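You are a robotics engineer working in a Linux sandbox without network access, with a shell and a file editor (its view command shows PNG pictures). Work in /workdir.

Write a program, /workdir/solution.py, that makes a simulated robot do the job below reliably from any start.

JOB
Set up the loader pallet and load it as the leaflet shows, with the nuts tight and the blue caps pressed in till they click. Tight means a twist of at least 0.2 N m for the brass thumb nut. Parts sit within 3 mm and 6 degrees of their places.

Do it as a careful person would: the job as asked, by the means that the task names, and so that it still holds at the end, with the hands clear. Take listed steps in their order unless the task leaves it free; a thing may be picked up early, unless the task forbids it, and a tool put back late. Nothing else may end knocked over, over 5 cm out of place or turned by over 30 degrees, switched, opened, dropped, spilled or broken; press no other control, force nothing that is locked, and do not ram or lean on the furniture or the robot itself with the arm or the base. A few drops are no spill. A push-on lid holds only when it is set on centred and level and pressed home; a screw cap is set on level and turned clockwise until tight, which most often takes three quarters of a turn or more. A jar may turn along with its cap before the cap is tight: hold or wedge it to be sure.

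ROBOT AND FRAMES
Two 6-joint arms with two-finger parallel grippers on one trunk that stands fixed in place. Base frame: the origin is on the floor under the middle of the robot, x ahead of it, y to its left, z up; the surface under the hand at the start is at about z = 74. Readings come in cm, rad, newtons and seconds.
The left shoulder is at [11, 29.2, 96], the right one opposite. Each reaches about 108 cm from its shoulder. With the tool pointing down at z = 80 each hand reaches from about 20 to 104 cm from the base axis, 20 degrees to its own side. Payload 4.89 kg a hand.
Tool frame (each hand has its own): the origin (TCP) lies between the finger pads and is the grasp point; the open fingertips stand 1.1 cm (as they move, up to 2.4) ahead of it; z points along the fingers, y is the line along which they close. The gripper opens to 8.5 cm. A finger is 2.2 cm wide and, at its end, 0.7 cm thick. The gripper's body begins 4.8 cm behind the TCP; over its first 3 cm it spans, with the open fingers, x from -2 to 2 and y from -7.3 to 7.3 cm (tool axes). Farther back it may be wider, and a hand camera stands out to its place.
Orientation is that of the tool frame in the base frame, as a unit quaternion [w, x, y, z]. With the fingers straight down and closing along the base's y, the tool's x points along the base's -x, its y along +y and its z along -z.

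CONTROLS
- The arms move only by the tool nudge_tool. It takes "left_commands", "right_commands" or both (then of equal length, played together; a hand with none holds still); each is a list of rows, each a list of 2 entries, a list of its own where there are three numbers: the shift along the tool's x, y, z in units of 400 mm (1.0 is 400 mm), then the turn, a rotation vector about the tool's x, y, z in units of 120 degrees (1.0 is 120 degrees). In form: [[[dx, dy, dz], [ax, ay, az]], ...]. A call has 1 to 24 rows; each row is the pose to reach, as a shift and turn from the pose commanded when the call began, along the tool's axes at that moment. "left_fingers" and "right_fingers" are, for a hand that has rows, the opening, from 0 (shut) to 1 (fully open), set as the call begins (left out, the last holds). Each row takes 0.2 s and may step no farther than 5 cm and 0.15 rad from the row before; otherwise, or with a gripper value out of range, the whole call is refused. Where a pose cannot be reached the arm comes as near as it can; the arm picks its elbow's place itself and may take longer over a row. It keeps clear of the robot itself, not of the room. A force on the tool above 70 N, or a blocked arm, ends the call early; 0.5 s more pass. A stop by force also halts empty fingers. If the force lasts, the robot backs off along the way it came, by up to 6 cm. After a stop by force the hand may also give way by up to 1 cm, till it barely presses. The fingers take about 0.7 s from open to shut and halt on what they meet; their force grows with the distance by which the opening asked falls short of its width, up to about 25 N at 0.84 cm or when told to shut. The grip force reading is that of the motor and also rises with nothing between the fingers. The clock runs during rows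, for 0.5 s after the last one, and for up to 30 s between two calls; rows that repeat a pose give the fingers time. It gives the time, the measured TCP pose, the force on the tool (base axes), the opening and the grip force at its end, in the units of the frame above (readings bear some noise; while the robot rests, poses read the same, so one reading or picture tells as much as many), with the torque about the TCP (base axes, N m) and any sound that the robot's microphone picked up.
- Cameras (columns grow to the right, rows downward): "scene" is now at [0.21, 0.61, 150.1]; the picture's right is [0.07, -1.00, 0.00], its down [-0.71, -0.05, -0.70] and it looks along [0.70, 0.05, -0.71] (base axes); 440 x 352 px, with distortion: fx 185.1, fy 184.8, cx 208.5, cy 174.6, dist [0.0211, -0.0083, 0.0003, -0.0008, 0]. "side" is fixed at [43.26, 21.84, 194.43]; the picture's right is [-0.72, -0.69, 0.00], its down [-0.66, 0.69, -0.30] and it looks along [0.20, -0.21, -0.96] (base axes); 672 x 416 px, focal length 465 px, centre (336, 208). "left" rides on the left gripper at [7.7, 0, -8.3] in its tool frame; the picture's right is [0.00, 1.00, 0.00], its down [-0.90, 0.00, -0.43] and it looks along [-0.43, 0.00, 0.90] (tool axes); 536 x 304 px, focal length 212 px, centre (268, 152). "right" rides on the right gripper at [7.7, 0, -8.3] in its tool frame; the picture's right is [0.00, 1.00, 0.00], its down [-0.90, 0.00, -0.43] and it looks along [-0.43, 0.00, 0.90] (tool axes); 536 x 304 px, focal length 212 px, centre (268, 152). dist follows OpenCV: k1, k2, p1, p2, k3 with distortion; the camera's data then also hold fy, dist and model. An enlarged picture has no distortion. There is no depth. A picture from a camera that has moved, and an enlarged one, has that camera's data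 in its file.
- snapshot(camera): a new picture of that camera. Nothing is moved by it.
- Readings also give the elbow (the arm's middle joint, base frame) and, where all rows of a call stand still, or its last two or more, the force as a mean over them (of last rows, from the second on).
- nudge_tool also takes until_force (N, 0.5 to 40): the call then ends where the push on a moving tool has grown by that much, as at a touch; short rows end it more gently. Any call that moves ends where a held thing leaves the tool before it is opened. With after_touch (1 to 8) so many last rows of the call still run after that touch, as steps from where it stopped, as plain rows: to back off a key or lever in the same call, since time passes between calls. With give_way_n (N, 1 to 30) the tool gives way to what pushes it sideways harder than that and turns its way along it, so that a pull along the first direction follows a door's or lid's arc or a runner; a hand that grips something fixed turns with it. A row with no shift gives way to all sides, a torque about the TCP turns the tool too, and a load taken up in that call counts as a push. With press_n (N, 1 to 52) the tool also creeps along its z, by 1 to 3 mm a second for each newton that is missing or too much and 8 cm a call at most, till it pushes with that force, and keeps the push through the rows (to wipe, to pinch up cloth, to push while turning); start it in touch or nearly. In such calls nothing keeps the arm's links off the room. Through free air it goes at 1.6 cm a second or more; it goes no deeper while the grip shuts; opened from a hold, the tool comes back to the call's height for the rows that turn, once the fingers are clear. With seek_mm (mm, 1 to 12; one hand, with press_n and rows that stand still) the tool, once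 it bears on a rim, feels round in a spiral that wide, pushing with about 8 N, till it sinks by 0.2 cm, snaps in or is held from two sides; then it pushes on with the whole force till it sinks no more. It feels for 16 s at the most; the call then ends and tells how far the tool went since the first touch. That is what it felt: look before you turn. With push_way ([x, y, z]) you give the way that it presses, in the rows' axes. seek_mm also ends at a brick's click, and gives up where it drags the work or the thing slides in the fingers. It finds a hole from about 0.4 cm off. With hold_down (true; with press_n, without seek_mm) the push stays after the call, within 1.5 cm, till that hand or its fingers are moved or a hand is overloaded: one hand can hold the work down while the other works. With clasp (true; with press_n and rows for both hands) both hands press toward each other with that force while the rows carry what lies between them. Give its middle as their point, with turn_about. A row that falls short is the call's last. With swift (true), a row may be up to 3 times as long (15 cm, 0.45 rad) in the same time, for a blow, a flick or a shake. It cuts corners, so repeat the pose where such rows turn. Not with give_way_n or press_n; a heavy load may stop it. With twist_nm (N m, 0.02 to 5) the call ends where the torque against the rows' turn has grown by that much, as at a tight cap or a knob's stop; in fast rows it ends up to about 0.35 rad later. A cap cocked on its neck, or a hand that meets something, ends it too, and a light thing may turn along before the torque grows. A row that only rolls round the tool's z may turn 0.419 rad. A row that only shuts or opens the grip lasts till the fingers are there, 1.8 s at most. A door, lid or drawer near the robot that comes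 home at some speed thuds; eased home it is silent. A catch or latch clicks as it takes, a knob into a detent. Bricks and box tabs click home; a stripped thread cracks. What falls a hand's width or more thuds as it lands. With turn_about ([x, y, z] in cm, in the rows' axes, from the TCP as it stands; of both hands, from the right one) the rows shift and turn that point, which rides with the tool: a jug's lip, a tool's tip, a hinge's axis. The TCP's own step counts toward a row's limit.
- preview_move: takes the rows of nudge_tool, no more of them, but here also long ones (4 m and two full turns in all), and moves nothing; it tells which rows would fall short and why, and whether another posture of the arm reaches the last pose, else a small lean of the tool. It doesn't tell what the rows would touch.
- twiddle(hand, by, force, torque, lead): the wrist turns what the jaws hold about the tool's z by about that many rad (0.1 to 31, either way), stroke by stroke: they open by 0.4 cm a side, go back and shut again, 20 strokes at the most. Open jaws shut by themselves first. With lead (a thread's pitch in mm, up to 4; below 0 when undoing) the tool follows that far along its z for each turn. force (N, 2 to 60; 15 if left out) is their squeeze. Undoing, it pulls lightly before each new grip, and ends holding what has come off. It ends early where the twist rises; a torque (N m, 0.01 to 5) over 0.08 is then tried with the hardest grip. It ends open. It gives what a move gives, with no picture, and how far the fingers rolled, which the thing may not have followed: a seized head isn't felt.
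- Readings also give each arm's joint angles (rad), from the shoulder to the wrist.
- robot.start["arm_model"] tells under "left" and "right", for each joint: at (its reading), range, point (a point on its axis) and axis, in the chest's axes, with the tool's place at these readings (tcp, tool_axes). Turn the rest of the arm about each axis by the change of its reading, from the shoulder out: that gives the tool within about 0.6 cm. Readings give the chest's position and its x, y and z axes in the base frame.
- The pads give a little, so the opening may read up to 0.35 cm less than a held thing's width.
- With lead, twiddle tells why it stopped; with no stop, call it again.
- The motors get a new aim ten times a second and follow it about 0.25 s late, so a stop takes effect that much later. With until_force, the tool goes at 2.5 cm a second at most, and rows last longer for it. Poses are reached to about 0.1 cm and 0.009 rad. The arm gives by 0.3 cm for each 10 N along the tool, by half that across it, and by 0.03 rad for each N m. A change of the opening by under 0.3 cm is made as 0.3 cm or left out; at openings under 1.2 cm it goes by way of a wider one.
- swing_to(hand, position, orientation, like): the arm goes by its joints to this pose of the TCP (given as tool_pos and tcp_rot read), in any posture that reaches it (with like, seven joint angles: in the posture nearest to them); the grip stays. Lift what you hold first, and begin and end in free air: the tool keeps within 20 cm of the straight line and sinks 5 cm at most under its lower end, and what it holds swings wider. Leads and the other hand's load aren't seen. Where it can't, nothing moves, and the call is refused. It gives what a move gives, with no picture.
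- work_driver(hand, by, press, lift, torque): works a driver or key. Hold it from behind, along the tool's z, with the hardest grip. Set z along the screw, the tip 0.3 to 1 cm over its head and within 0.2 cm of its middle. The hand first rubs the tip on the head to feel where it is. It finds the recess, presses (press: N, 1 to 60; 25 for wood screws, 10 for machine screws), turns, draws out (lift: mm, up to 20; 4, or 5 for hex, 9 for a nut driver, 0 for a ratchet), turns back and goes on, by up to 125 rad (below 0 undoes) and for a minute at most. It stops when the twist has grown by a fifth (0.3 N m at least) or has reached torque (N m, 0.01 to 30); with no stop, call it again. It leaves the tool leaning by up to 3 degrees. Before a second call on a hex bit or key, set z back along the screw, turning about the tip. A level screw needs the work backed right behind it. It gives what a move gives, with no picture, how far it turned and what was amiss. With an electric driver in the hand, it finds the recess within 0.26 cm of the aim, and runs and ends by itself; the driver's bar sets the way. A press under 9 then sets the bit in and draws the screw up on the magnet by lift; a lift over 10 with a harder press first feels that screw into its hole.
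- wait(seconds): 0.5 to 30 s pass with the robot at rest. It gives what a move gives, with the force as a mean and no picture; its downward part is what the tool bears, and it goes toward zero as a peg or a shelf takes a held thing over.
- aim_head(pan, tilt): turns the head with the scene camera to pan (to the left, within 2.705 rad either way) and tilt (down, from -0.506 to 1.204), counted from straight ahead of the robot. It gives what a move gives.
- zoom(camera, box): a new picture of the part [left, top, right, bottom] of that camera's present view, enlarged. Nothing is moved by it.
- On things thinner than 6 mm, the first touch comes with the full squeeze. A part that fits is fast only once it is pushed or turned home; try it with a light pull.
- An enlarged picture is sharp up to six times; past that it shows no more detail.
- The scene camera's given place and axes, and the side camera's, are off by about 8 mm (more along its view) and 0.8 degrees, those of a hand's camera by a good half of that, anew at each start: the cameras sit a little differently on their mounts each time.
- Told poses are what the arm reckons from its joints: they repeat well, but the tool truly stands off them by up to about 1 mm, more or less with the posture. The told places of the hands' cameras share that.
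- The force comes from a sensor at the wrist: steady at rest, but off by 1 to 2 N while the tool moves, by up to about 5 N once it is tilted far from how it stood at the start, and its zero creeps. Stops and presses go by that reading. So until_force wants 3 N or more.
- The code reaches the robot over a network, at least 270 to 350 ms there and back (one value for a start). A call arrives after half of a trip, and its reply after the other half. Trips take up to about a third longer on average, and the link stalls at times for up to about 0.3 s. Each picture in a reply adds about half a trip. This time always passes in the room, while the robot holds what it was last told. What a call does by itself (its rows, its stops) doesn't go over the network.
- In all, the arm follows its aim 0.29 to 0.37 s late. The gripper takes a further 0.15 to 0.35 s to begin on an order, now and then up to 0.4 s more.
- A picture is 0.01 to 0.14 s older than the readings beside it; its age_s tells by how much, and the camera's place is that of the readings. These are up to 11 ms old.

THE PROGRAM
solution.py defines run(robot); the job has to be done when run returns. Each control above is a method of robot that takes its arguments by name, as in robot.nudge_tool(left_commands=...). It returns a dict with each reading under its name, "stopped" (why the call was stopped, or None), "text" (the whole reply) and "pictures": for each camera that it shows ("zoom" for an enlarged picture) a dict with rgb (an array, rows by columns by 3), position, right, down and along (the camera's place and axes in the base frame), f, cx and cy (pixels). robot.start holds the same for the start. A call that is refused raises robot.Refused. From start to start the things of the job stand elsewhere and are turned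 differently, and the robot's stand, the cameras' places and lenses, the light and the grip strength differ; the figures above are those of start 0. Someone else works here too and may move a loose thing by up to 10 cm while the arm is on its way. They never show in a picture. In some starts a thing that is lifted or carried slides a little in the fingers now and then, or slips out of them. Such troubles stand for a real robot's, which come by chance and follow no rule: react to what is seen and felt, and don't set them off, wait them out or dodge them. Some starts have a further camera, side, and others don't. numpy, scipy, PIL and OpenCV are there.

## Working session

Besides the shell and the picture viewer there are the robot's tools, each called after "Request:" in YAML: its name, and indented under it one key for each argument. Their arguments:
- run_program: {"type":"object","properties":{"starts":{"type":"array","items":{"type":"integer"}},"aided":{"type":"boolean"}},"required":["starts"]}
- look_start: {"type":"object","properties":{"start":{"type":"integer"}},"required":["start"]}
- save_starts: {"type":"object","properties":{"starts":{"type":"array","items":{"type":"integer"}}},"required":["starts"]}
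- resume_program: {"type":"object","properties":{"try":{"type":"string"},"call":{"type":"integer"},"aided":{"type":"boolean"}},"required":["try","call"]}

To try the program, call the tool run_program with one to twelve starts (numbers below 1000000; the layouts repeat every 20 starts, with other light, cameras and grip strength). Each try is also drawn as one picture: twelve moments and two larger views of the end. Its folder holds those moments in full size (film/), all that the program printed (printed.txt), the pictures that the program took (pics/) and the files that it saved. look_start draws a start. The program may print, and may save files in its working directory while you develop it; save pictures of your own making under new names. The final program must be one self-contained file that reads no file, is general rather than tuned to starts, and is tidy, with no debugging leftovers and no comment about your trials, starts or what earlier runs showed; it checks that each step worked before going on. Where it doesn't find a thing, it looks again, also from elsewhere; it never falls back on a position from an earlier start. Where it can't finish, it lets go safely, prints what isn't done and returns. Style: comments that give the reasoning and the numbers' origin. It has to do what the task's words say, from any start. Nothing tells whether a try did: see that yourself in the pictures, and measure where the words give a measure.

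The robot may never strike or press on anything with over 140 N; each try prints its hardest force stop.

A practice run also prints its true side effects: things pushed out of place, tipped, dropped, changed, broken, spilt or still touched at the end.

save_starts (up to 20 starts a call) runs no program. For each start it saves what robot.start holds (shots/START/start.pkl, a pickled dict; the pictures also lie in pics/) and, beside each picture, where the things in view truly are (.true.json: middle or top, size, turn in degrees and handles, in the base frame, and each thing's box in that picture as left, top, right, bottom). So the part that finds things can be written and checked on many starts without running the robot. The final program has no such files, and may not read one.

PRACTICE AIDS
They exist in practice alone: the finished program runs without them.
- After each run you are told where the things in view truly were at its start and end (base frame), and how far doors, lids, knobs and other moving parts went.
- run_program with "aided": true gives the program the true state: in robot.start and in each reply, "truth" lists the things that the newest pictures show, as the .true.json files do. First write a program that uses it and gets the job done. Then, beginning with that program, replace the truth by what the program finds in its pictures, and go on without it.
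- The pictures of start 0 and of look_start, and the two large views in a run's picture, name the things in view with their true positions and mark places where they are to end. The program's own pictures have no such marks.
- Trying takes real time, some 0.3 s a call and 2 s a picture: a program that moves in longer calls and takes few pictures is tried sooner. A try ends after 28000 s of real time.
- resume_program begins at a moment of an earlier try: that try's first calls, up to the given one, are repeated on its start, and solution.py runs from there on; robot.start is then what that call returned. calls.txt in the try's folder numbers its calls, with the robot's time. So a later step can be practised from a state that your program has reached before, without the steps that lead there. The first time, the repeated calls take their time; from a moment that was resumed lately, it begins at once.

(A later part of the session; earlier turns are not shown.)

```bash
cd /workdir; cat src/e_finding.py
```

```text
# ----------------------------------------------------------- finding parts

# The circles (height, radius) by which an upright round part is first noticed.
CIRCLES = {'hub': [(3.4, 3.3), (7.25, 1.6), (7.25, 1.05)],
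           'cap': [(1.5, 1.48), (2.9, 0.69)],
           'nut': [(1.5, 1.36), (1.5, 0.46)],
           'spacer': [(1.5, 1.0), (1.5, 0.47)]}
# Bounds on warmth, greenness and brightness, as logarithms against the table's.
# Brass that glares is nearly white, so there the size has to decide.
COLOURS = {'hub': [(-0.2, 0.35), (-0.1, 0.1), (-0.25, 9)],
           'blank': [(-0.1, 0.4), (-0.1, 0.1), (-9, -0.25)],
           'cap': [(-9, -0.35), (-9, 9), (-9, 9)],
           'nut': [(0.0, 9), (-0.01, 9), (-9, 9)],
           'spacer': [(-0.2, 0.32), (-0.08, 0.08), (-0.5, 9)],
           'marker': [(0.55, 9), (0.1, 9), (-9, 9)],
           'plate': [(-0.2, 0.5), (-0.1, 0.1), (-0.3, 9)]}
# The least agreement of a part's edges; chance matches stay some 0.1 below.
SURE = {'hub': 0.5, 'blank': 0.5, 'cap': 0.45, 'nut': 0.65, 'spacer': 0.58, 'marker': 0.45, 'plate': 0.68}
STRAY = 0.3
IDENTIFIED = 0.4
LEVEL = [0.5, 0.5, FIXED, FIXED, FIXED, 0.15]    # spreads of a part that stands upright
FREE = [0.7, 0.7, 0.7, 0.12, 0.12, 0.12]         # and of one that may lie anyhow


def settle(views, kind, pose, reach=0.4):
    """Fits a part that stands on the table or the pallet.  The plates may lie askew."""
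    return refine(views, SHAPES[kind], pose, FREE if kind == 'plate' else LEVEL, reach)


def crossing(eyes, points):
    """Where the lines from the eyes through the points meet; near those points if they hardly cross."""
    rays = unit(points - eyes)
    weights = 1.005 * np.eye(3) - rays[:, :, None] * rays[:, None]
    return np.linalg.solve(weights.sum(0), np.einsum('vij,vj->i', weights, points))


def identify(views, kind, point):
    """How a part lies whose middle is near the point, and how well the views agree with that."""
    shape, eyes, found = SHAPES[kind], np.array([view.eye for view in views]), []
    step = 0.11 * shape.size
    for attitude, yaws in attitudes(kind):
        # The height is not known yet, so each view places the part by itself.
        turns = spin(yaws) @ attitude
        tries = [[view.search(shape, shifts(frame(point) @ turn, 1.7, step), step) for view in views] for turn in turns]
        best = np.argmax([sum(score for _, score in each) for each in tries])
        middle = crossing(eyes, np.array([spot(pose, shape.middle) for pose, _ in tries[best]]))
        pose = refine(views, shape, frame(middle) @ turns[best], FREE, 2.5 * step)
        found.append((pose, np.mean([view.score(shape, pose)[0] for view in views])))
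    return max(found, key=lambda pair: pair[1])


def bedded(kind, pose, level):
    """The pose, set square and on the level where it is about so."""
    shape, excess = SHAPES[kind], wrap(4 * tilt_of(pose)) / 4    # over a whole number of right angles
    if abs(excess) < 0.13:
        pose = varied(pose, np.r_[0, 0, 0, excess * unit(np.cross(pose[:3, 2], UP))], shape.middle)
    gap = apply(pose, shape.skin)[:, 2].min() - level
    return raised(pose, -gap) if abs(gap) < 0.45 else pose


class Survey:
    """One hand-camera view, laid out on the table, and what it tells about the bench."""

    STEEPEST = 0.85   # beyond this slant the parts hide one another too much

    def __init__(self, view, bench):
        self.view, self.bench = view, bench
        blocking = [apply(view.tool, corners_of([box])) for box in view.fingers]
        blocking += [thing.points for thing in bench.furniture]
        self.usable = ~view.mask(blocking, view.focal / 50)
        if view.arm.held:
            self.usable &= ~view.arm.load.mask(view, 0.4)
        self.pixel = (view.eye[2] - TABLE_Z) / view.focal
        cells = bench.ground.at(TABLE_Z)
        self.cells = view.within(self.usable, cells) & (view.slant(cells) < self.STEEPEST)
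        bare = cells[self.cells & ~bench.over_pallet(cells, 2) & view.within(self.uncovered(), cells)]
        # Each picture has its own exposure and cast, so colours count against the table's.
        self.table = np.median(sample(view.image, view.project(bare)), 0) if len(bare) > 60 else None

    def uncovered(self, without=(), margin=0.0, kinds=SHAPES):
        """The usable part of the picture that no known thing takes up."""
        things = [thing for thing in self.bench.things if thing not in without and thing.kind in kinds]
        fittings = [apply(self.bench.pallet.pose @ solid.pose, solid.skin()) for solid in PALLET_FITTINGS]
        return self.usable & ~np.any([self.view.mask(fittings, 0)] + [t.mask(self.view, margin) for t in things], 0)

    def ground(self, step):
        seen = self.bench.ground.points[self.cells]
        return Ground(seen.min(0) - 2, seen.max(0) + 2, step)

    def contrast(self, colours):
        """Warmth, greenness and brightness against the table's."""
        brightness = np.log((colours.mean(-1, keepdims=True) + 6) / (self.table.mean() + 6))
        return np.concatenate([tints(colours) - tints(self.table), brightness], -1)

    def has_colour(self, kind, colours):
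        low, high = np.transpose(COLOURS[kind])
        return np.all((colours > low) & (colours < high), -1)

    def looks_like(self, kind, pose):
        shape = SHAPES[kind]
        points = apply(pose, shape.skin[shape.skin[:, 2] > 0.45 * np.percentile(shape.skin[:, 2], 80)])
        colours = sample(self.view.image, self.view.project(points[self.view.within(self.usable, points)]))
        return len(colours) > 5 and self.has_colour(kind, np.median(self.contrast(colours), 0))

    def plates(self):
        ground, z = self.ground(0.3), TABLE_Z + REST_HIGH
        field = ground.field(self.view, z + PLATE_THICK, 0.4, self.usable)
        scores, yaws = ground.match_turning(field, PLATE_BODY.rim, PLATE_BODY.rim_directions, np.arange(0, np.pi, 0.06))
        for cell in ground.peaks(scores, 0.33, 5)[:3]:
            flat = frame((*ground.points[cell], z), yaws[cell] * UP)
            tilts = [flat @ frame(turn=(0, tilt, 0)) for tilt in (0, -0.13, 0.13)]
            fits = [settle([self.view], 'plate', pose, 1.3) for pose in tilts]
            yield 'plate', max(fits, key=lambda pose: self.view.score(SHAPES['plate'], pose))

    def round_parts(self):
        ground = self.ground(float(np.clip(self.pixel, 0.08, 0.15)))
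        level = self.bench.level(ground.points)
        fields = {z: ground.field(self.view, level + z, 0.1, self.usable) for z in (1.5, 2.9, 3.4, 7.25)}
        for kind, circles in CIRCLES.items():
            each = np.array([ground.match(fields[z], ring_of(r, 48), ring_of(1, 48)) for z, r in circles])
            for cell in ground.peaks(each.mean(0) * (each.min(0) > 0.25), 0.55, 1.0)[:12]:
                pose = frame((*ground.points[cell], level[cell]))
                yield 'blank' if kind == 'hub' and self.looks_like('blank', pose) else kind, pose

    def markers(self):
        """The marker shows no full circle, so it is sought round each yellow patch."""
        ground, shape = self.ground(0.3), SHAPES['marker']
        yellow = self.has_colour('marker', self.contrast(ground.picture(self.view, TABLE_Z + 3)[0]))
        yellow &= self.view.within(self.uncovered(margin=0.2, kinds=['nut']), ground.at(TABLE_Z + 3))
        labels, count = ndimage.label(yellow)
        for points in (ground.points[labels == n + 1] for n in range(count)):
            if 3 < len(points) * ground.step ** 2 < 45:
                middle = points.mean(0)
                pose = frame((*middle, self.bench.level(middle)))
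                tries = [self.view.search(shape, shifts(pose @ spin(yaw), 1.2, 0.2), 0.25) for yaw in np.arange(0, np.pi, 0.2)]
                yield 'marker', max(tries, key=lambda found: found[1])[0]

    def strays(self, kind):
        """Points where an unknown part may lie in any attitude, the likeliest first."""
        if self.table is None:
            return
        shape = SHAPES[kind]
        ground = self.ground(0.08 * shape.size)
        z = self.bench.level(ground.points) + shape.radius
        field = ground.field(self.view, z, ground.step, self.uncovered(margin=0.1, kinds=CIRCLES.keys() | {'blank', 'marker'}))
        poses, matches = [], []
        for pose, yaws in attitudes(kind):
            points, directions = shape.edges(spot(invert(pose), 30 * UP))
            poses.append(pose)
            matches.append(ground.match_turning(field, apply(pose, points)[:, :2], unit(directions @ pose[:2, :3].T), yaws))
        scores, yaws = np.swapaxes(matches, 0, 1)
        for cell in ground.peaks(scores.max(0), STRAY, shape.size):
            best, middle = scores.argmax(0)[cell], np.r_[ground.points[cell], z[cell]]
            if self.looks_like(kind, frame(middle, yaws[best][cell] * UP) @ poses[best]):
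                yield middle, scores[best][cell]

    def quality(self, thing, share):
        return self.view.detail(thing.middle) * np.cos(self.view.slant(thing.middle)) ** 2 * share ** 2

    def in_plain_sight(self, thing, without=()):
        """Whether most of the thing lies in the picture, with nothing known in front of it."""
        taller = thing.points[:, 2].max() - 0.3
        lower = [other for other in self.bench.things if other.points[:, 2].max() < taller]
        clear = self.view.within(self.uncovered([thing, *without, *lower]), thing.points)
        return clear.mean() > 0.7 and self.view.slant(thing.middle) < self.STEEPEST

    def enter(self, kind, pose):
        """Checks a candidate and enters it on the bench; gives the thing that it is, or None."""
        view, things = self.view, self.bench.things
        thing = Thing(kind, pose)
        rivals = [other for other in things if other.collides(thing)]
        used_up = sum(other.placed and other.kind == kind for other in things) == COUNTS[kind]
        if used_up or any(other.placed for other in rivals) or not self.looks_like(kind, pose):
            return None
        if kind != 'plate' and not self.in_plain_sight(thing, [other for other in rivals if other.shape.radius < 1.5 * thing.shape.radius]):
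            return None
        thing.pose = settle([view], kind, pose)
        score, share = view.score(thing.shape, thing.pose)
        thing.quality = self.quality(thing, share)
        if score < SURE[kind] or share < 0.6:
            return None
        for other in rivals:
            better = score > view.score(other.shape, other.pose)[0] + 0.1
            if other.kind == kind:
                moved = better and cKDTree(other.points).query(thing.points)[0].max() > 0.8
                # Only a close look tells how a fallen part lies; this one may not undo that.
                if moved or thing.quality > other.quality and (kind == 'plate' or self.bench.stands_plainly(other)):
                    other.pose, other.quality = thing.pose, thing.quality
                return other
            if not better:
                return None
        things[:] = [other for other in things if other not in rivals] + [thing]
        return thing

    def update(self):
        """Brings the bench up to date."""
        if self.table is None:
            return
        seen = [self.enter(*found) for finder in (self.plates, self.round_parts, self.markers) for found in finder()]
        for thing in self.bench.loose():
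            if thing not in seen and self.in_plain_sight(thing):
                pose = settle([self.view], thing.kind, thing.pose)
                least = 0.25 if is_fallen(thing) else 0.7 * SURE[thing.kind]
                if self.view.score(thing.shape, pose)[0] < least or not self.looks_like(thing.kind, pose):
                    self.bench.things.remove(thing)
        self.map_surface()

    def map_surface(self):
        ground, z = self.bench.ground, TABLE_Z + REST_HIGH / 2
        warmth, green, brightness = np.moveaxis(self.contrast(ground.picture(self.view, z)[0]), -1, 0)
        # Shadows are soft and keep the table's tint; a part's edge is a step.
        step = ndimage.morphological_gradient(brightness, 3)
        bare = (np.abs(warmth) < 0.13) & (np.abs(brightness) < 0.6) & (step < 0.2)
        wood = (warmth > 0.35) & (green < 0.12)
        cells = ndimage.binary_erosion(self.view.within(self.uncovered(margin=0.2), ground.at(z)), np.ones((3, 3)))
        cells &= (self.view.slant(ground.at(z)) < 0.65) & ~self.bench.over_pallet(ground.points, 0.8)
        self.bench.surface[cells] = np.select([bare, wood], [BARE, WOOD], OTHER)[cells]
```

```bash
cd /workdir; cat src/f_planning.py
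```

```text
# ---------------------------------------------------------------- planning

# The width between the pads, and how low the fingertips go over the part's underside.
GRIPS = {'spacer': (2.0, 0.3), 'nut': (2.7, 0.45), 'cap': (1.4, 1.55), 'hub': (3.2, 4.5), 'blank': (3.3, 4.6),
         'marker': (0.4, 3.4), 'plate': (1.2, 0.85)}
# A fallen part is taken across its widest round: that one's width and its height on the part.
BANDS = {'spacer': (2.0, 0.75), 'nut': (2.7, 1.05), 'cap': (2.95, 1.26), 'hub': (6.6, 2.95), 'blank': (6.7, 3.05),
         'marker': (2.4, 0.8)}
# A leaning tool reaches farther and gets by the leaflet; upright is best.
TILTS = np.radians([0, 11, -11, 22, -22, 34, -34, 45, -45])
STEEPEST_AT_SITE = {'nut': 0.15, 'cap': 0.4, 'plate': 0.4}
MOST_LEAN = 0.97      # beyond this the gripper's housing comes too near the table
FIRST_STROKE = 3.2    # the turn that a nut gets on its stud before it is let go
LEAST_GAP = 0.2


class Site:
    """A place on the pallet.  The part slides in by depth; the mark is what to aim by."""

    def __init__(self, kind, pose, depth, mark):
        self.kind, self.pose, self.depth, self.mark = kind, pose, depth, mark
        self.thing, self.fault = None, None

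    def seats(self, pose):
        """Whether a part at this pose sits here.  The limits allow for the camera's errors."""
        ends = np.outer([-1, 1], (STUD_X, 0, 0)) if self.kind == 'plate' else [(0, 0, 0)]
        errors = invert(self.pose) @ pose @ symmetries(self.kind)
        turns = angle_between(errors, np.eye(4)) if self.kind == 'marker' else tilt_of(errors)
        return np.any((length(apply(errors, ends) - ends).max(1) < 0.45) & (turns < 0.1))


def lay_out(pallet):
    """All sites, in the leaflet's order."""
    def at(x, y, z=0.0):
        return pallet @ frame((x, y, z))

    top = SPACER_HIGH + PLATE_THICK
    rows = {y: Thing('plate', at(0, y, SPACER_HIGH)) for y in (ROW_Y, -ROW_Y)}
    return ([Site('spacer', at(x, y), STUD_HIGH, Thing('stud', at(x, y))) for x, y in STUDS]
            + [Site('plate', row.pose, STUD_HIGH - SPACER_HIGH, Thing('spaced pallet', pallet)) for row in rows.values()]
            + [Site('nut', at(x, y, top), STUD_HIGH - top, Thing('stud tip', at(x, y))) for x, y in STUDS]
            + [Site('hub', at(x, ROW_Y), top, rows[ROW_Y]) for x in POCKETS_X]
            + [Site('cap', at(x, ROW_Y, HUB_HIGH - CAP_PLUG), CAP_PLUG, Thing('hub', at(x, ROW_Y))) for x in POCKETS_X]
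            + [Site('blank', at(x, -ROW_Y), top, rows[-ROW_Y]) for x in POCKETS_X]
            + [Site('marker', at(RING_X, 0), RING_HIGH, Thing('socket', at(RING_X, 0)))])


def symmetries(kind):
    return spin(np.arange(0, 2 * np.pi - 0.01, np.pi if kind in ('plate', 'marker') else np.pi / 12))


def ideal_hold(kind, tilt):
    """An upright part's pose in the tool frame.  The pads' lowest corner keeps its height at any tilt."""
    width, floor = GRIPS[kind]
    tip = (0.7 * np.sin(tilt), 0, floor + PAD_HALF * abs(np.sin(tilt)))
    tool = frame(tip) @ lean(tilt) @ frame((0, 0, -fingertip(width)))
    if kind == 'plate':
        # By a post, closing toward the plate's middle: its weight can't twist it in the pads then.
        tool = frame((*POST, 0)) @ spin(np.arctan2(POST[1], POST[0]) + np.pi / 2) @ tool
    return invert(tool)


def lean_of(tools):
    return np.pi - tilt_of(tools)


def keeps_above(tool, width, level):
    """Whether the fingertips stay 0.2 cm above a level, and the gripper's body 1.1 cm."""
    boxes = hand_boxes(width)
    fingers, body = (apply(tool, corners_of(part))[:, 2].min() - level for part in (boxes[:6], boxes[6:]))
    return fingers > 0.2 and body > 1.1 and lean_of(tool) < MOST_LEAN


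def releases(kind, hold, width, present):
    """The attitudes in which a held part can be let go on the level 0, the most upright first.

    A part falls upright from well inside the tilt at which it would tip over (28 degrees
    for the marker, 45 for a nut).  Else it is laid on its side, or as it is at present.
    """
    shape, across = SHAPES[kind], invert(hold)[:3, 1]
    tilts = [0.17, 0.35] + [0.5] * (kind in ('spacer', 'nut')) + [1.15, 1.57, 1.83]
    turns = [0] + [sign * tilt for tilt in tilts * (kind != 'plate') for sign in (1, -1)]
    for pose in [*frame(turn=np.outer(turns, across)), present]:
        pose = frame(-spot(pose, shape.middle)) @ pose
        pose = raised(pose, shape.low[2] - apply(pose, shape.skin)[:, 2].min())
        if keeps_above(pose @ invert(hold), width, 0):
            yield pose


def band_holds(thing):
    """The holds for a fallen part as (effort, hold, width), the best first.

    The fingers close level and lean toward the part's top; leaning the other way then stands it up.
    A ring that has rolled against something may have to be taken by its faces instead.
    """
    shape, axis, points = thing.shape, thing.pose[:3, 2], thing.points
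    rolls = thing.kind in ('spacer', 'nut') and abs(axis[2]) < 0.25
    holds = []
    for quarter, tilt in itertools.product(range(0, 4, 1 if rolls else 2), span(MOST_LEAN, 0.12)):
        width, height = (shape.high[2], shape.middle[2]) if quarter % 2 else BANDS[thing.kind]
        aim = frame(spot(thing.pose, (0, 0, height))) @ spin(np.arctan2(axis[1], axis[0]) + quarter * np.pi / 2)
        for depth in (0.8, 0.5, 0.3, 0.15):   # of the fingertips past that round's middle
            tool = aim @ lean(tilt) @ frame((0, 0, depth - fingertip(width)))
            hold, own = invert(tool) @ thing.pose, apply(invert(tool), points)
            if keeps_above(tool, width, points[:, 2].min()) and box_distance(own, hand_boxes(width + 0.3)).min() > 0.05:
                end = next(releases(thing.kind, hold, width, thing.pose), thing.pose)
                leans = abs(tilt) + lean_of(end @ invert(hold))
                holds.append((tilt_of(end) + 2 * (tilt_of(end) > 0.6) + leans / 2 + 0.2 / depth, hold, width))
    return sorted(holds, key=lambda found: found[0])


class Stance:
    """How a hand takes a part or puts it down: the part's pose as it is held, and the fingers' opening."""

    def __init__(self, cost=np.inf, arm=None, hold=None, width=None, target=None, pose=None, opening=None):
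        self.cost, self.arm, self.hold, self.width = cost, arm, hold, width
        self.target, self.pose, self.opening = target, pose, opening

    def __bool__(self):
        return bool(np.isfinite(self.cost))

    @property
    def tool(self):
        return self.pose @ invert(self.hold)


def cheapest(stances):
    return min(stances, key=lambda stance: stance.cost, default=Stance())


class Planner:
    def __init__(self, bench, arms):
        self.bench, self.arms = bench, arms
        self.failed = []    # tool poses at which something went wrong

    def hemmed_in(self, target, without):
        """Whether things are in the way of a part that goes straight down to a site, or up from the table."""
        shape = SHAPES[target.kind]
        if isinstance(target, Site):
            # A plate needs the gap beneath it clear as well.
            others, skin, start = self.bench.loose(), shape.skin, -SPACER_HIGH * (target.kind == 'plate')
        else:
            # The part is shrunk, since a neighbour that only touches it doesn't hold it down.
            skin = shape.middle + (shape.skin - shape.middle) * (1 - 1.1 / (shape.high - shape.low))
            others, start = self.bench.things, 0.9
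        others = [other.points for other in others if other not in without]
        column = np.vstack([apply(target.pose, skin) + height * UP for height in np.arange(start, 7, 0.6)])
        return bool(others) and cKDTree(np.vstack(others)).query(column, distance_upper_bound=0.32)[0].min() < 1

    def stance(self, arm, hold, width, target, without=()):
        """The best way for a hand with this hold to be at a thing or a site."""
        kind, at_site, without = target.kind, isinstance(target, Site), [target, *without]
        depth = target.depth if at_site else 0
        poses = target.pose @ symmetries(kind)
        tools = poses @ invert(hold)
        usable = arm.reaches(tools) & arm.reaches(raised(tools, depth + 1 if at_site else 2))
        usable &= lean_of(tools) < (STEEPEST_AT_SITE.get(kind, 0.9) if at_site else 1.1)
        usable &= (np.abs(tools[:, 2, 1]) < 0.15) | (kind == 'plate')    # the fingers close level
        if not usable.any() or self.hemmed_in(target, without):
            return Stance()
        poses, tools = poses[usable], tools[usable]
        spare, rolls, _, _ = arm.posture(tools)
        points = self.bench.obstacles(without)
        points = points[length(points[:, :2] - target.pose[:2, 3]) < 45]
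        closed = np.minimum(*(arm.clearance(raised(tools, h), width, points) for h in (0, 3)))
        # The camera should see the place, the wrist shouldn't turn for nothing, and a second try should differ.
        top = spot(target.pose, SHAPES[kind].middle) + (SHAPES[kind].middle[2] + depth) * UP
        costs = 0.6 * obstruction(points, top, (raised(tools, 7) @ CAMERA_MOUNT)[:, :3, 3])
        costs += 0.03 * np.abs(rolls - arm.posture(arm.aim)[1])
        costs += 0.1 * np.maximum(1 - spare, 0) + 0.01 * max(0, -arm.side * target.pose[1, 3])
        for tool in self.failed:
            costs += 0.4 * (length(tools[:, :3, 3] - tool[:3, 3]) < 3) * (angle_between(tools, tool) < 0.4)
        stances = []
        for play in (0.9, 0.5):
            opening = width + 2 * play
            gaps = np.minimum(closed, arm.clearance(tools, opening, points))
            if at_site and kind == 'nut':
                # The hand spins all the way round there, clockwise, which lowers the last joint's angle.
                gaps = np.where(rolls > FIRST_STROKE - ROLL_LIMIT + 0.1, gaps.min(), -1)
            total = np.where(gaps > LEAST_GAP, costs + 2 * np.maximum(0.9 - gaps, 0) + (0.9 - play), np.inf)
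            stances.append(Stance(total.min(), arm, hold, width, target, poses[total.argmin()], opening))
        return cheapest(stances)

    def likewise(self, stance, target, without=()):
        """The same hand with the same hold at another target."""
        return self.stance(stance.arm, stance.hold, stance.width, target, without)

    def loaded(self, arm, target):
        """A hand with what it holds at a target."""
        return self.stance(arm, arm.hold, arm.opening, target)

    def stances(self, targets, tilt, without=()):
        """For a tilt, all the ways in which a hand can be at one of the upright targets, best first."""
        found = [self.stance(arm, ideal_hold(target.kind, tilt), GRIPS[target.kind][0], target, without)
                 for target, arm in itertools.product(targets, self.arms) if not is_fallen(target)]
        return sorted(filter(None, found), key=lambda stance: stance.cost)

    def righting(self, thing, holds, without=()):
        """The best way to take a fallen part by one of the holds."""
        best = Stance()
        for (effort, hold, width), arm in itertools.product(holds, self.arms):
            if effort > best.cost:
                break
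            take = self.stance(arm, hold, width, thing, without)
            take.cost += effort
            best = cheapest([best, take])
        return best

    def first(self, targets, without=()):
        """A way to be at one of the targets, with the least tilt."""
        for tilt in TILTS:
            for stance in self.stances(targets, tilt, without):
                return stance
        return cheapest(self.righting(thing, band_holds(thing), without) for thing in targets if is_fallen(thing))

    def direct(self, things, sites):
        """The best way to take one of the things so that the same hand can bring it to one of the sites."""
        best, best_cost = Stance(), np.inf
        for tilt in TILTS:
            leaning = 2 * abs(tilt)
            if best_cost < leaning + 0.2 or abs(tilt) > STEEPEST_AT_SITE.get(sites[0].kind, 1):
                break
            for take in self.stances(things, tilt):
                if take.cost + leaning < best_cost:
                    cost = take.cost + leaning + min(self.likewise(take, site, [take.target]).cost for site in sites)
                    if cost < best_cost:
                        best, best_cost = take, cost
        return best

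    def free_spots(self, thing, attitude, near):
        """Yields the thing as it would lie in that attitude on free spots, the roomy and near ones first.

        Small parts want bare table.  A plate may also lie on the pallet or a rest, as at the start.
        """
        bench, ground, kind = self.bench, self.bench.ground, thing.kind
        on_pallet = bench.over_pallet(ground.points, 1.6)
        surface = ndimage.median_filter(bench.surface, 3)
        taken = (surface != BARE) | on_pallet
        heights = np.select([bench.over_pallet(ground.points), surface == WOOD], [PALLET_THICK, REST_HIGH], 0)
        if kind == 'plate':
            taken &= ~on_pallet & ~ndimage.binary_dilation(surface == WOOD, iterations=4)
        # The thing's old place counts as taken, as something may lie beneath it.
        fittings = bench.pallet.points[bench.pallet.points[:, 2] > bench.pallet.pose[2, 3] + 0.3]
        taken[ground.cells(np.vstack([fittings] + [t.points for t in [thing, *bench.things, *bench.furniture]]))] = True
        room = ndimage.distance_transform_edt(np.pad(~taken, 1))[1:-1, 1:-1] * ground.step

        places = at_height(ground.points[::3, ::3][room[::3, ::3] > 3], TABLE_Z)
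        tilted = tilt_of(attitude) > 0.05
        yaws = np.arange(18 if tilted or kind in ('plate', 'marker') else 1) * (1 + tilted) * np.pi / 18
        poses = (frame(places)[:, None] @ spin(yaws)).reshape(-1, 4, 4)
        hull = cv2.convexHull(apply(attitude, thing.shape.skin)[:, :2].astype(np.float32))
        outline = along_loop(cv2.approxPolyDP(hull, 0.2, True)[:, 0], 1.5)[0]
        cells = ground.cells(apply(poses, at_height(outline, 0)))
        gaps = room[cells].min(1)
        merits = np.minimum(gaps, 5) - 0.04 * length(poses[:, :2, 3] - near[:2]) - 2 * heights[cells].std(1)
        order = np.argsort(-merits)[gaps[np.argsort(-merits)] > 1.0]
        # The best ones lie close together, so the rest are thinned out to get round the table.
        for index in np.r_[order[:300], order[300::11][:700]]:
            yield Thing(kind, raised(poses[index] @ attitude, heights[cells[0][index], cells[1][index]].max()))

    def resting_place(self, arm, sites):
        """How to set the held part down, if possible so that it can go on from there: to its site, or upright."""
        thing = arm.held
        put = self.first([site for site in sites if site.kind == thing.kind])
        for attitude in releases(thing.kind, arm.hold, arm.opening, arm.load.pose):
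            holds = band_holds(Thing(thing.kind, attitude)) if tilt_of(attitude) > 0.6 else []
            fallback = Stance()
            for place in self.free_spots(thing, attitude, (put.pose if put else thing.pose)[:3, 3]):
                stance = self.loaded(arm, place)
                if stance.cost < 1.5:
                    fallback = fallback or stance
                    if holds:
                        can_go_on = self.righting(place, holds[:8]).cost < holds[0][0] + 1
                    else:
                        upright = frame((*place.pose[:2, 3], place.points[:, 2].min() - place.shape.low[2]), yaw_of(place.pose) * UP)
                        can_go_on = not put or self.likewise(put, Thing(thing.kind, upright)).cost < 1.5
                    if can_go_on:
                        return stance
            if fallback:
                return fallback
        return self.loaded(arm, thing)    # back to where it came from

    def culprit(self, targets, spared=()):
        """A way to take a loose thing that is in the way of one of the targets, or of such a thing."""
        for target in targets:
            tree = cKDTree(Thing(target.kind, target.pose).points)
            others = [other for other in self.bench.loose() if other not in (target, *spared)]
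            others = sorted(others, key=lambda other: tree.query(other.points)[0].min())[:7]
            if not self.first([target], others):
                continue
            for other in others[::-1]:    # the farthest first: which ones may stay?
                if self.first([target], [rest for rest in others if rest is not other]):
                    others.remove(other)
            take = self.first(others) or self.culprit(others, [target, *spared])
            if take:
                return take
        return Stance()
```

```bash
cd /workdir; cat src/g_rig.py; cat dev/tail.py
```

```text
# ----------------------------------------------- getting about and looking

class Rig:
    """Both arms over the bench.  One works at a time, while the other waits at its side."""

    def __init__(self, robot):
        self.robot = robot
        self.arms = [Arm(robot, 'left'), Arm(robot, 'right')]
        self.bench = None

    def parking(self, arm):
        return frame((42, 56 * arm.side, 108)) @ DOWN

    def is_parked(self, arm):
        return length(arm.aim[:3, 3] - self.parking(arm)[:3, 3]) < 1

    def park(self, arm):
        if not self.is_parked(arm):
            self.travel(arm, self.parking(arm))

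    def aloft(self, arm, poses, opening, extra=0.0):
        """The poses, raised till the hand and its load clear all parts."""
        points = np.vstack([corners_of(hand_boxes(opening))] + ([apply(arm.hold, arm.held.shape.skin)] if arm.held else []))
        lowest = apply(poses, points)[..., 2].min(-1)
        return arm.drawn_in(raised(poses, np.maximum(0, self.bench.ceiling() + extra - lowest)))

    def travel(self, arm, goal, opening=None):
        """Up, across and down to a pose; round the front of the leaflet and the bin if need be."""
        for other in self.arms:
            if other is not arm and length(goal[:3, 3] - self.parking(arm)[:3, 3]) > 1:
                self.park(other)
        width, furniture = max(arm.opening, opening or 0), self.bench.furniture_points

        def gaps(poses):
            gap = arm.clearance(poses, width, furniture, 1.5)
            if arm.held:
                box = [(arm.held.shape.low, arm.held.shape.high)]
                gap = np.minimum(gap, box_clearance(poses @ arm.hold, box, furniture, 1.5))
            return gap

        ends = [self.aloft(arm, pose, width) for pose in (arm.aim, goal)]
        wanted = min(2.0, gaps(np.array(ends)).min() - 0.1)
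        front = -self.bench.pallet.pose[:3, 1]
        detours = lattice([0, 8, 18], [0, 8, 18], [0, 8, 20])
        best, best_gap = None, -np.inf
        for out, back, extra in sorted(detours, key=lambda d: d[0] + d[1] + 2 * d[2]):
            vias = [self.aloft(arm, frame(away * front) @ end, width, extra) for away, end in zip((out, back), ends)]
            across = np.concatenate([straight(ends[0], vias[0])[:None if out + extra else 0], arm.sweep(*vias),
                                     straight(vias[1], ends[1])[:None if back + extra else 0]])
            across = self.aloft(arm, across, width)
            gap = gaps(across).min() if np.all(np.abs(arm.posture(across)[1]) < ROLL_LIMIT + 0.1) else -9
            if gap > best_gap:
                best, best_gap = across, gap
            if gap >= wanted:
                break
        if best_gap < min(wanted, 0.3):
            raise Trouble(f'no free way for the {arm.name} arm')
        # The arm lags 0.3 s, so each corner is held for a row lest it be cut.
        rise = [*straight(arm.aim, ends[0], 3.5), ends[0]] if ends[0][2, 3] > arm.aim[2, 3] + 0.2 else []
        fall = [ends[1], *straight(ends[1], goal, 3.0)] if ends[1][2, 3] > goal[2, 3] + 0.2 else []
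        if not arm.follow(np.array([*rise, *best, *fall]), opening):
            arm.glide(goal)

    def viewpoint(self, arm, target, distance, roll=None, slant=0.0, obstacles=None):
        """A pose from which the arm's camera sees the target, if given past the obstacles; or None.

        The target lies 0.24 rad above the line of sight, amid the part of the
        picture that the fingers leave free.
        """
        yaws, tilts = lattice(span(np.pi, np.pi / 12)[1:], np.radians([-22, -11, 0, 11, 22, 34])).T
        poses = spin(yaws) @ lean(tilts)
        poses[:, :3, 3] = target - spot(poses @ CAMERA_MOUNT, distance * unit(np.array([0, -0.24, 1])))
        poses = poses[arm.reaches(poses) & (poses[:, 2, 3] > self.bench.ceiling() + 2.5)]
        if len(poses):
            poses = poses[arm.clearance(poses, FULL_OPENING, self.bench.furniture_points, 2.0) > 2.4]
        if not len(poses):
            return None
        spare, rolls, _, _ = arm.posture(poses)
        eyes = (poses @ CAMERA_MOUNT)[:, :3, 3]
        turning = 0.1 * np.abs(rolls - arm.posture(arm.aim)[1]) if roll is None else np.abs(rolls - roll)
        costs = np.abs(np.arccos(unit(eyes - target)[:, 2]) - slant) + turning + 0.1 * np.maximum(2 - spare, 0)
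        if obstacles is not None:
            costs += obstruction(obstacles, target, eyes)
        return poses[costs.argmin()]

    def face(self, target, distance, arms=None, **viewing):
        """Brings a hand's camera over the target; gives that arm, or None.

        The arm that is at work comes first unless the target is well on the other's side.
        """
        for arm in arms or sorted(self.arms, key=lambda arm: 20 * self.is_parked(arm) - arm.side * target[1]):
            pose = self.viewpoint(arm, target, distance, **viewing)
            if pose is not None:
                self.travel(arm, pose, FULL_OPENING)
                return arm
        return None

    def find_bench(self):
        """Clears the head camera's view, and finds the pallet and the furniture in it."""
        for arm in self.arms:
            # The hands start above everything on the table.
            high = raised(arm.aim, max(0, 108 - arm.aim[2, 3]))
            arm.follow(np.concatenate([straight(arm.aim, high), arm.sweep(high, self.parking(arm))]), FULL_OPENING)
        width, height = self.robot.start['pictures']['scene']['rgb'].shape[1::-1]
        for pan, tilt, zoom in ((0, 0.76, 1.6), (0.2, 0.85, 1.3), (-0.2, 0.7, 1.3)):
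            self.robot.aim_head(pan=pan, tilt=tilt)
            box = np.outer([1 - 1 / zoom, 1 + 1 / zoom], [width / 2, height / 2]).ravel().astype(int).tolist()
            view = View(self.robot.zoom(camera='scene', box=box)['pictures']['zoom'])
            pallet = find_pallet(view)
            if pallet is not None:
                self.bench = Bench(pallet, find_furniture(view, pallet))
                return
        raise Trouble('the pallet is not to be seen')

    def calibration_views(self, arm, shift):
        """Views from all round the pallet's end.  Each arm takes the far one, which it can circle more freely."""
        end = self.bench.at(-arm.side * STUD_X + 1, 0, 2)
        views = []
        for roll, slant in ((0, 0.5), (1.2, 0.0), (2.6, 0.4), (-1.0, 0.2), (-2.4, 0.0)):
            if self.face(end, 23 + 8 * shift, [arm], roll=roll + shift, slant=slant):
                views += [arm.view(end, 2)] + ([arm.view()] if abs(roll) > 2 or not roll else [])
        middle = self.bench.at(arm.side * 3, 0, 2)
        if self.face(middle, 26 + 8 * shift, [arm]):
            views += [arm.view(middle, 1.3)]
        return views

    def calibrate(self, arm):
        """Calibrates a hand's camera; gives the pallet's pose and the views."""
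        for shift in (0, 0.5, -0.3):
            views = self.calibration_views(arm, shift)
            pallet, score = calibrate(arm, views, self.bench.pallet.pose)
            if score > 0.58:    # a right fit gives 0.66 or more
                return pallet, views
        raise Trouble(f'the {arm.name} camera does not show the pallet clearly')

    def look(self, target, distance, arms=None, **viewing):
        """Surveys the table round a point: one wide picture, and one enlarged for the small parts, which it gives."""
        arm, survey = self.face(target, distance, arms, **viewing), None
        for zoom in (1, 2) if arm else ():
            survey = Survey(arm.view(target, zoom), self.bench)
            survey.update()
        return survey

    def examine(self, kind, point):
        """Looks closely from two sides; if a loose part of this kind lies there, it is entered as it lies."""
        views, box = [], point + (SHAPES[kind].size + 1.7) * lattice(*[(-1, 1)] * 3) * [1, 1, 0.3]
        for roll in (-1.3, 1.3):
            arm = self.face(point, 21, roll=roll, slant=0.4, obstacles=self.bench.obstacles())
            if not arm:
                return False
            views.append(arm.view(box, 4))
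        pose, score = identify(views, kind, point)
        thing = Thing(kind, bedded(kind, pose, self.bench.level(point)), quality=np.inf)
        rivals = [other for other in self.bench.things if other.collides(thing)]
        if score < IDENTIFIED or any(other.placed or other.kind != kind for other in rivals):
            return False
        self.bench.things[:] = [other for other in self.bench.things if other not in rivals] + [thing]
        return True

    def seek(self, kind, target, **viewing):
        """Looks round a point for a part that is not known yet, however it lies; tells whether it found one."""
        known = self.bench.loose(kind)
        survey = self.look(target, 30, **viewing)
        new = [thing for thing in self.bench.loose(kind) if thing not in known]
        if kind == 'plate' or not survey:
            return bool(new)
        for thing in new:    # from above, a part on its head looks much the same
            self.examine(kind, thing.middle)
        strays = itertools.islice(survey.strays(kind), 3 if self.bench.lacks(kind) else 0)
        return bool(new) or any(self.examine(kind, point) for point, _ in strays)

    def survey_spots(self, arm, shift=0.0):
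        """Points that cover an arm's half of the table; an enlarged picture takes in 45 by 26 cm."""
        spots = np.array([(0, 12), (23, 12), (46, 12), (46, -12), (23, -12)]) + (shift, 0.5 * shift)
        return [self.bench.at(*(-arm.side * point), 0) for point in spots]

    def prepare(self):
        """Finds the bench, calibrates both hand cameras on the pallet and maps the parts."""
        self.find_bench()
        for arm in self.arms:
            pallet, views = self.calibrate(arm)
            if arm is self.arms[0]:
                # The head camera is a centimetre or two off, for the furniture as for the pallet.
                shift = frame(pallet[:3, 3] - self.bench.pallet.pose[:3, 3])
                wide = [view for view in views if view.focal < 1.1 * min(other.focal for other in views)]
                self.bench = Bench(pallet, [Thing(thing.kind, locate(thing.kind, wide, shift @ thing.pose, 3.5, 0.5, 0.1), True)
                                            for thing in self.bench.furniture])
            for target in self.survey_spots(arm):
                self.look(target, 36, [arm] + [other for other in self.arms if other is not arm])


# ======== development hooks ========
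import pickle as _pk, sys as _sys, time as _time, traceback as _tb
_n = [0]; _t = [0]
np.set_printoptions(suppress=True, precision=2, linewidth=200)
_log = open('moves.txt', 'w')
def _say(*a):
    _log.write('   # ' + ' '.join(str(x) for x in a) + '\n'); _log.flush()
def _d6(a, b, pivot=(0, 0, 0)):
    return np.r_[spot(b, pivot) - spot(a, pivot), np.degrees(turn_of(b @ invert(a)))].round(2)
def _att(p): return '%s tilt %.0f dir %.0f' % (p[:3, 3].round(2), np.degrees(tilt_of(p)), np.degrees(np.arctan2(p[1, 2], p[0, 2])))
def _wrap(cls, name, after=None, before=None):
    old = getattr(cls, name) if cls else globals()[name]
    def _w(*a, **k):
        memo = before(*a, **k) if before else None
        r = old(*a, **k)
        if after: after(memo, r, *a, **k)
        return r
    if cls: setattr(cls, name, _w)
    else: globals()[name] = _w
def _callers(skip=1):
    f = _sys._getframe(skip + 1); names = []
    while f and f.f_code.co_name != 'run':
        if f.f_code.co_name[0] not in '_<': names.append(f.f_code.co_name)
        f = f.f_back
    return names
def _vi(m, r, self, picture, arm=None):
    self.tag = '%03d_%s' % (_n[0], [n for n in _callers() if n != 'view'][0]); _n[0] += 1
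    d = dict(picture); d['png'] = cv2.imencode('.png', d.pop('rgb'))[1]
    if arm: d.update(arm=arm.name, pose=arm.pose, opening=arm.opening, mount=arm.mount, held=arm.held and arm.held.kind, hold=arm.hold)
    _pk.dump(d, open('v%s.pkl' % self.tag, 'wb'))
_wrap(View, '__init__', _vi)
_oread = Arm.read
def _read(self, r):
    _oread(self, r); self._r = r; _t[0] = r['t']; return r
Arm.read = _read
_os = Arm.send
def _send(self, poses, opening=None, **o):
    try: return _os(self, poses, opening, **o)
    finally:
        r = self._r; o.pop('push_way', 0)
        _log.write('%.1f %s %s rows %d op %s %s -> %s err %s roll %.2f lean %.0f F %s Mz %.2f w %.2f %s %s\n' % (r['t'], self.name[0], '<'.join(_callers(0)[:3]), len(poses), opening and round(opening, 2), o or '', np.round(self.pose[:3, 3], 2).tolist(), np.round(self.pose[:3, 3] - poses[-1][:3, 3], 2).tolist(), self.posture(self.pose)[1], np.degrees(lean_of(self.pose)), self.force.tolist(), self.twist, self.opening, (r.get('stopped') or '')[:110], ' | '.join(l[:200] for l in r['text'].split('\n') if not l.startswith(('left', 'right', 't:', 'chest', 'head ', 'stopped')))[:300]))
        _log.flush()
Arm.send = _send
_wrap(Job, 'see_hold', lambda old, r, self, arm, view: _say('HOLD', view.tag, arm.held.kind, _d6(old, arm.hold, invert(old)[:3, 3]), np.round([view.score(arm.held.shape, view.tool @ h)[0] for h in (old, arm.hold)], 2)), lambda self, arm, view: arm.hold)
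_wrap(Job, 'see_site', lambda m, r, self, view, site: _say('SITE', view.tag, site.mark.kind.replace(' ', '_'), _d6(site.pose, r), 'fallback' if r is site.pose else ''))
_wrap(Job, 'see_placed', lambda m, r, self, view, site: _say('PLACED', view.tag, site.kind, *(('NONE', np.round(self.unhidden(view, site).score(SHAPES[site.kind], settle([view], site.kind, site.pose)), 2)) if r is None else (_d6(site.pose, r), np.round(self.unhidden(view, site).score(SHAPES[site.kind], r), 2)))))
_wrap(Job, 'pick', None, lambda self, take: _say('PICK', take.target.kind, take.arm.name, 'cost %.2f' % take.cost, _att(take.target.pose), 'lean %.0f width %.1f' % (np.degrees(lean_of(take.tool)), take.width), ''.join(sorted(t.kind[0] for t in self.bench.loose()))))
_wrap(Job, 'insert', lambda m, r, self, arm, site, pose: _say('INSERT', site.kind, 'gap %.2f' % (arm.load.pose[2, 3] - pose[2, 3] - {'nut': NUT_PERCH, 'cap': 0.11}.get(site.kind, 0)), r, 'xy', (arm.load.pose - pose)[:2, 3]))
_wrap(Job, 'tighten', lambda m, r, *a: _say('TIGHT', r))
_wrap(Planner, 'resting_place', lambda m, r, self, arm, sites: _say('REST', arm.held.kind, r and (_att(r.pose), 'lean %.0f cost %.2f' % (np.degrees(lean_of(r.tool)), r.cost)), 'cpu %.0f' % (_time.process_time() - m)), lambda *a: _time.process_time())
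_wrap(None, 'identify', lambda m, r, views, kind, point: _say('IDENT', views[0].tag, kind, 'at', point, '->', _att(r[0]), 'score %.2f' % r[1], 'cpu %.0f' % (_time.process_time() - m)), lambda *a: _time.process_time())
_ostr = Survey.strays
def _strays(self, kind):
    for p, s in _ostr(self, kind):
        _say('STRAY', self.view.tag, kind, p, '%.2f' % s); yield p, s
Survey.strays = _strays
_print = print
def print(*a):
    _print('%.0f' % _t[0], *a); _say('PRINT', *a)
def _state(self, what):
    st = dict(pallet=self.bench.pallet.pose, furniture=[(t.kind, t.pose) for t in self.bench.furniture], surface=self.bench.surface,
              things=[(t.kind, t.pose, t.placed, t.quality) for t in self.bench.things], mounts=[a.mount for a in self.arms])
    _pk.dump(st, open('state%03d.pk' % _n[0], 'wb'))
    _say('STEP', what, 'view', _n[0], 'cpu %.0f' % _time.process_time())
_wrap(Job, 'step', None, lambda self, sites: _state(self, sites[0].kind))
_orun = run
def run(robot):
    try: _orun(robot)
    except Exception: _print(_tb.format_exc()[-900:])
```

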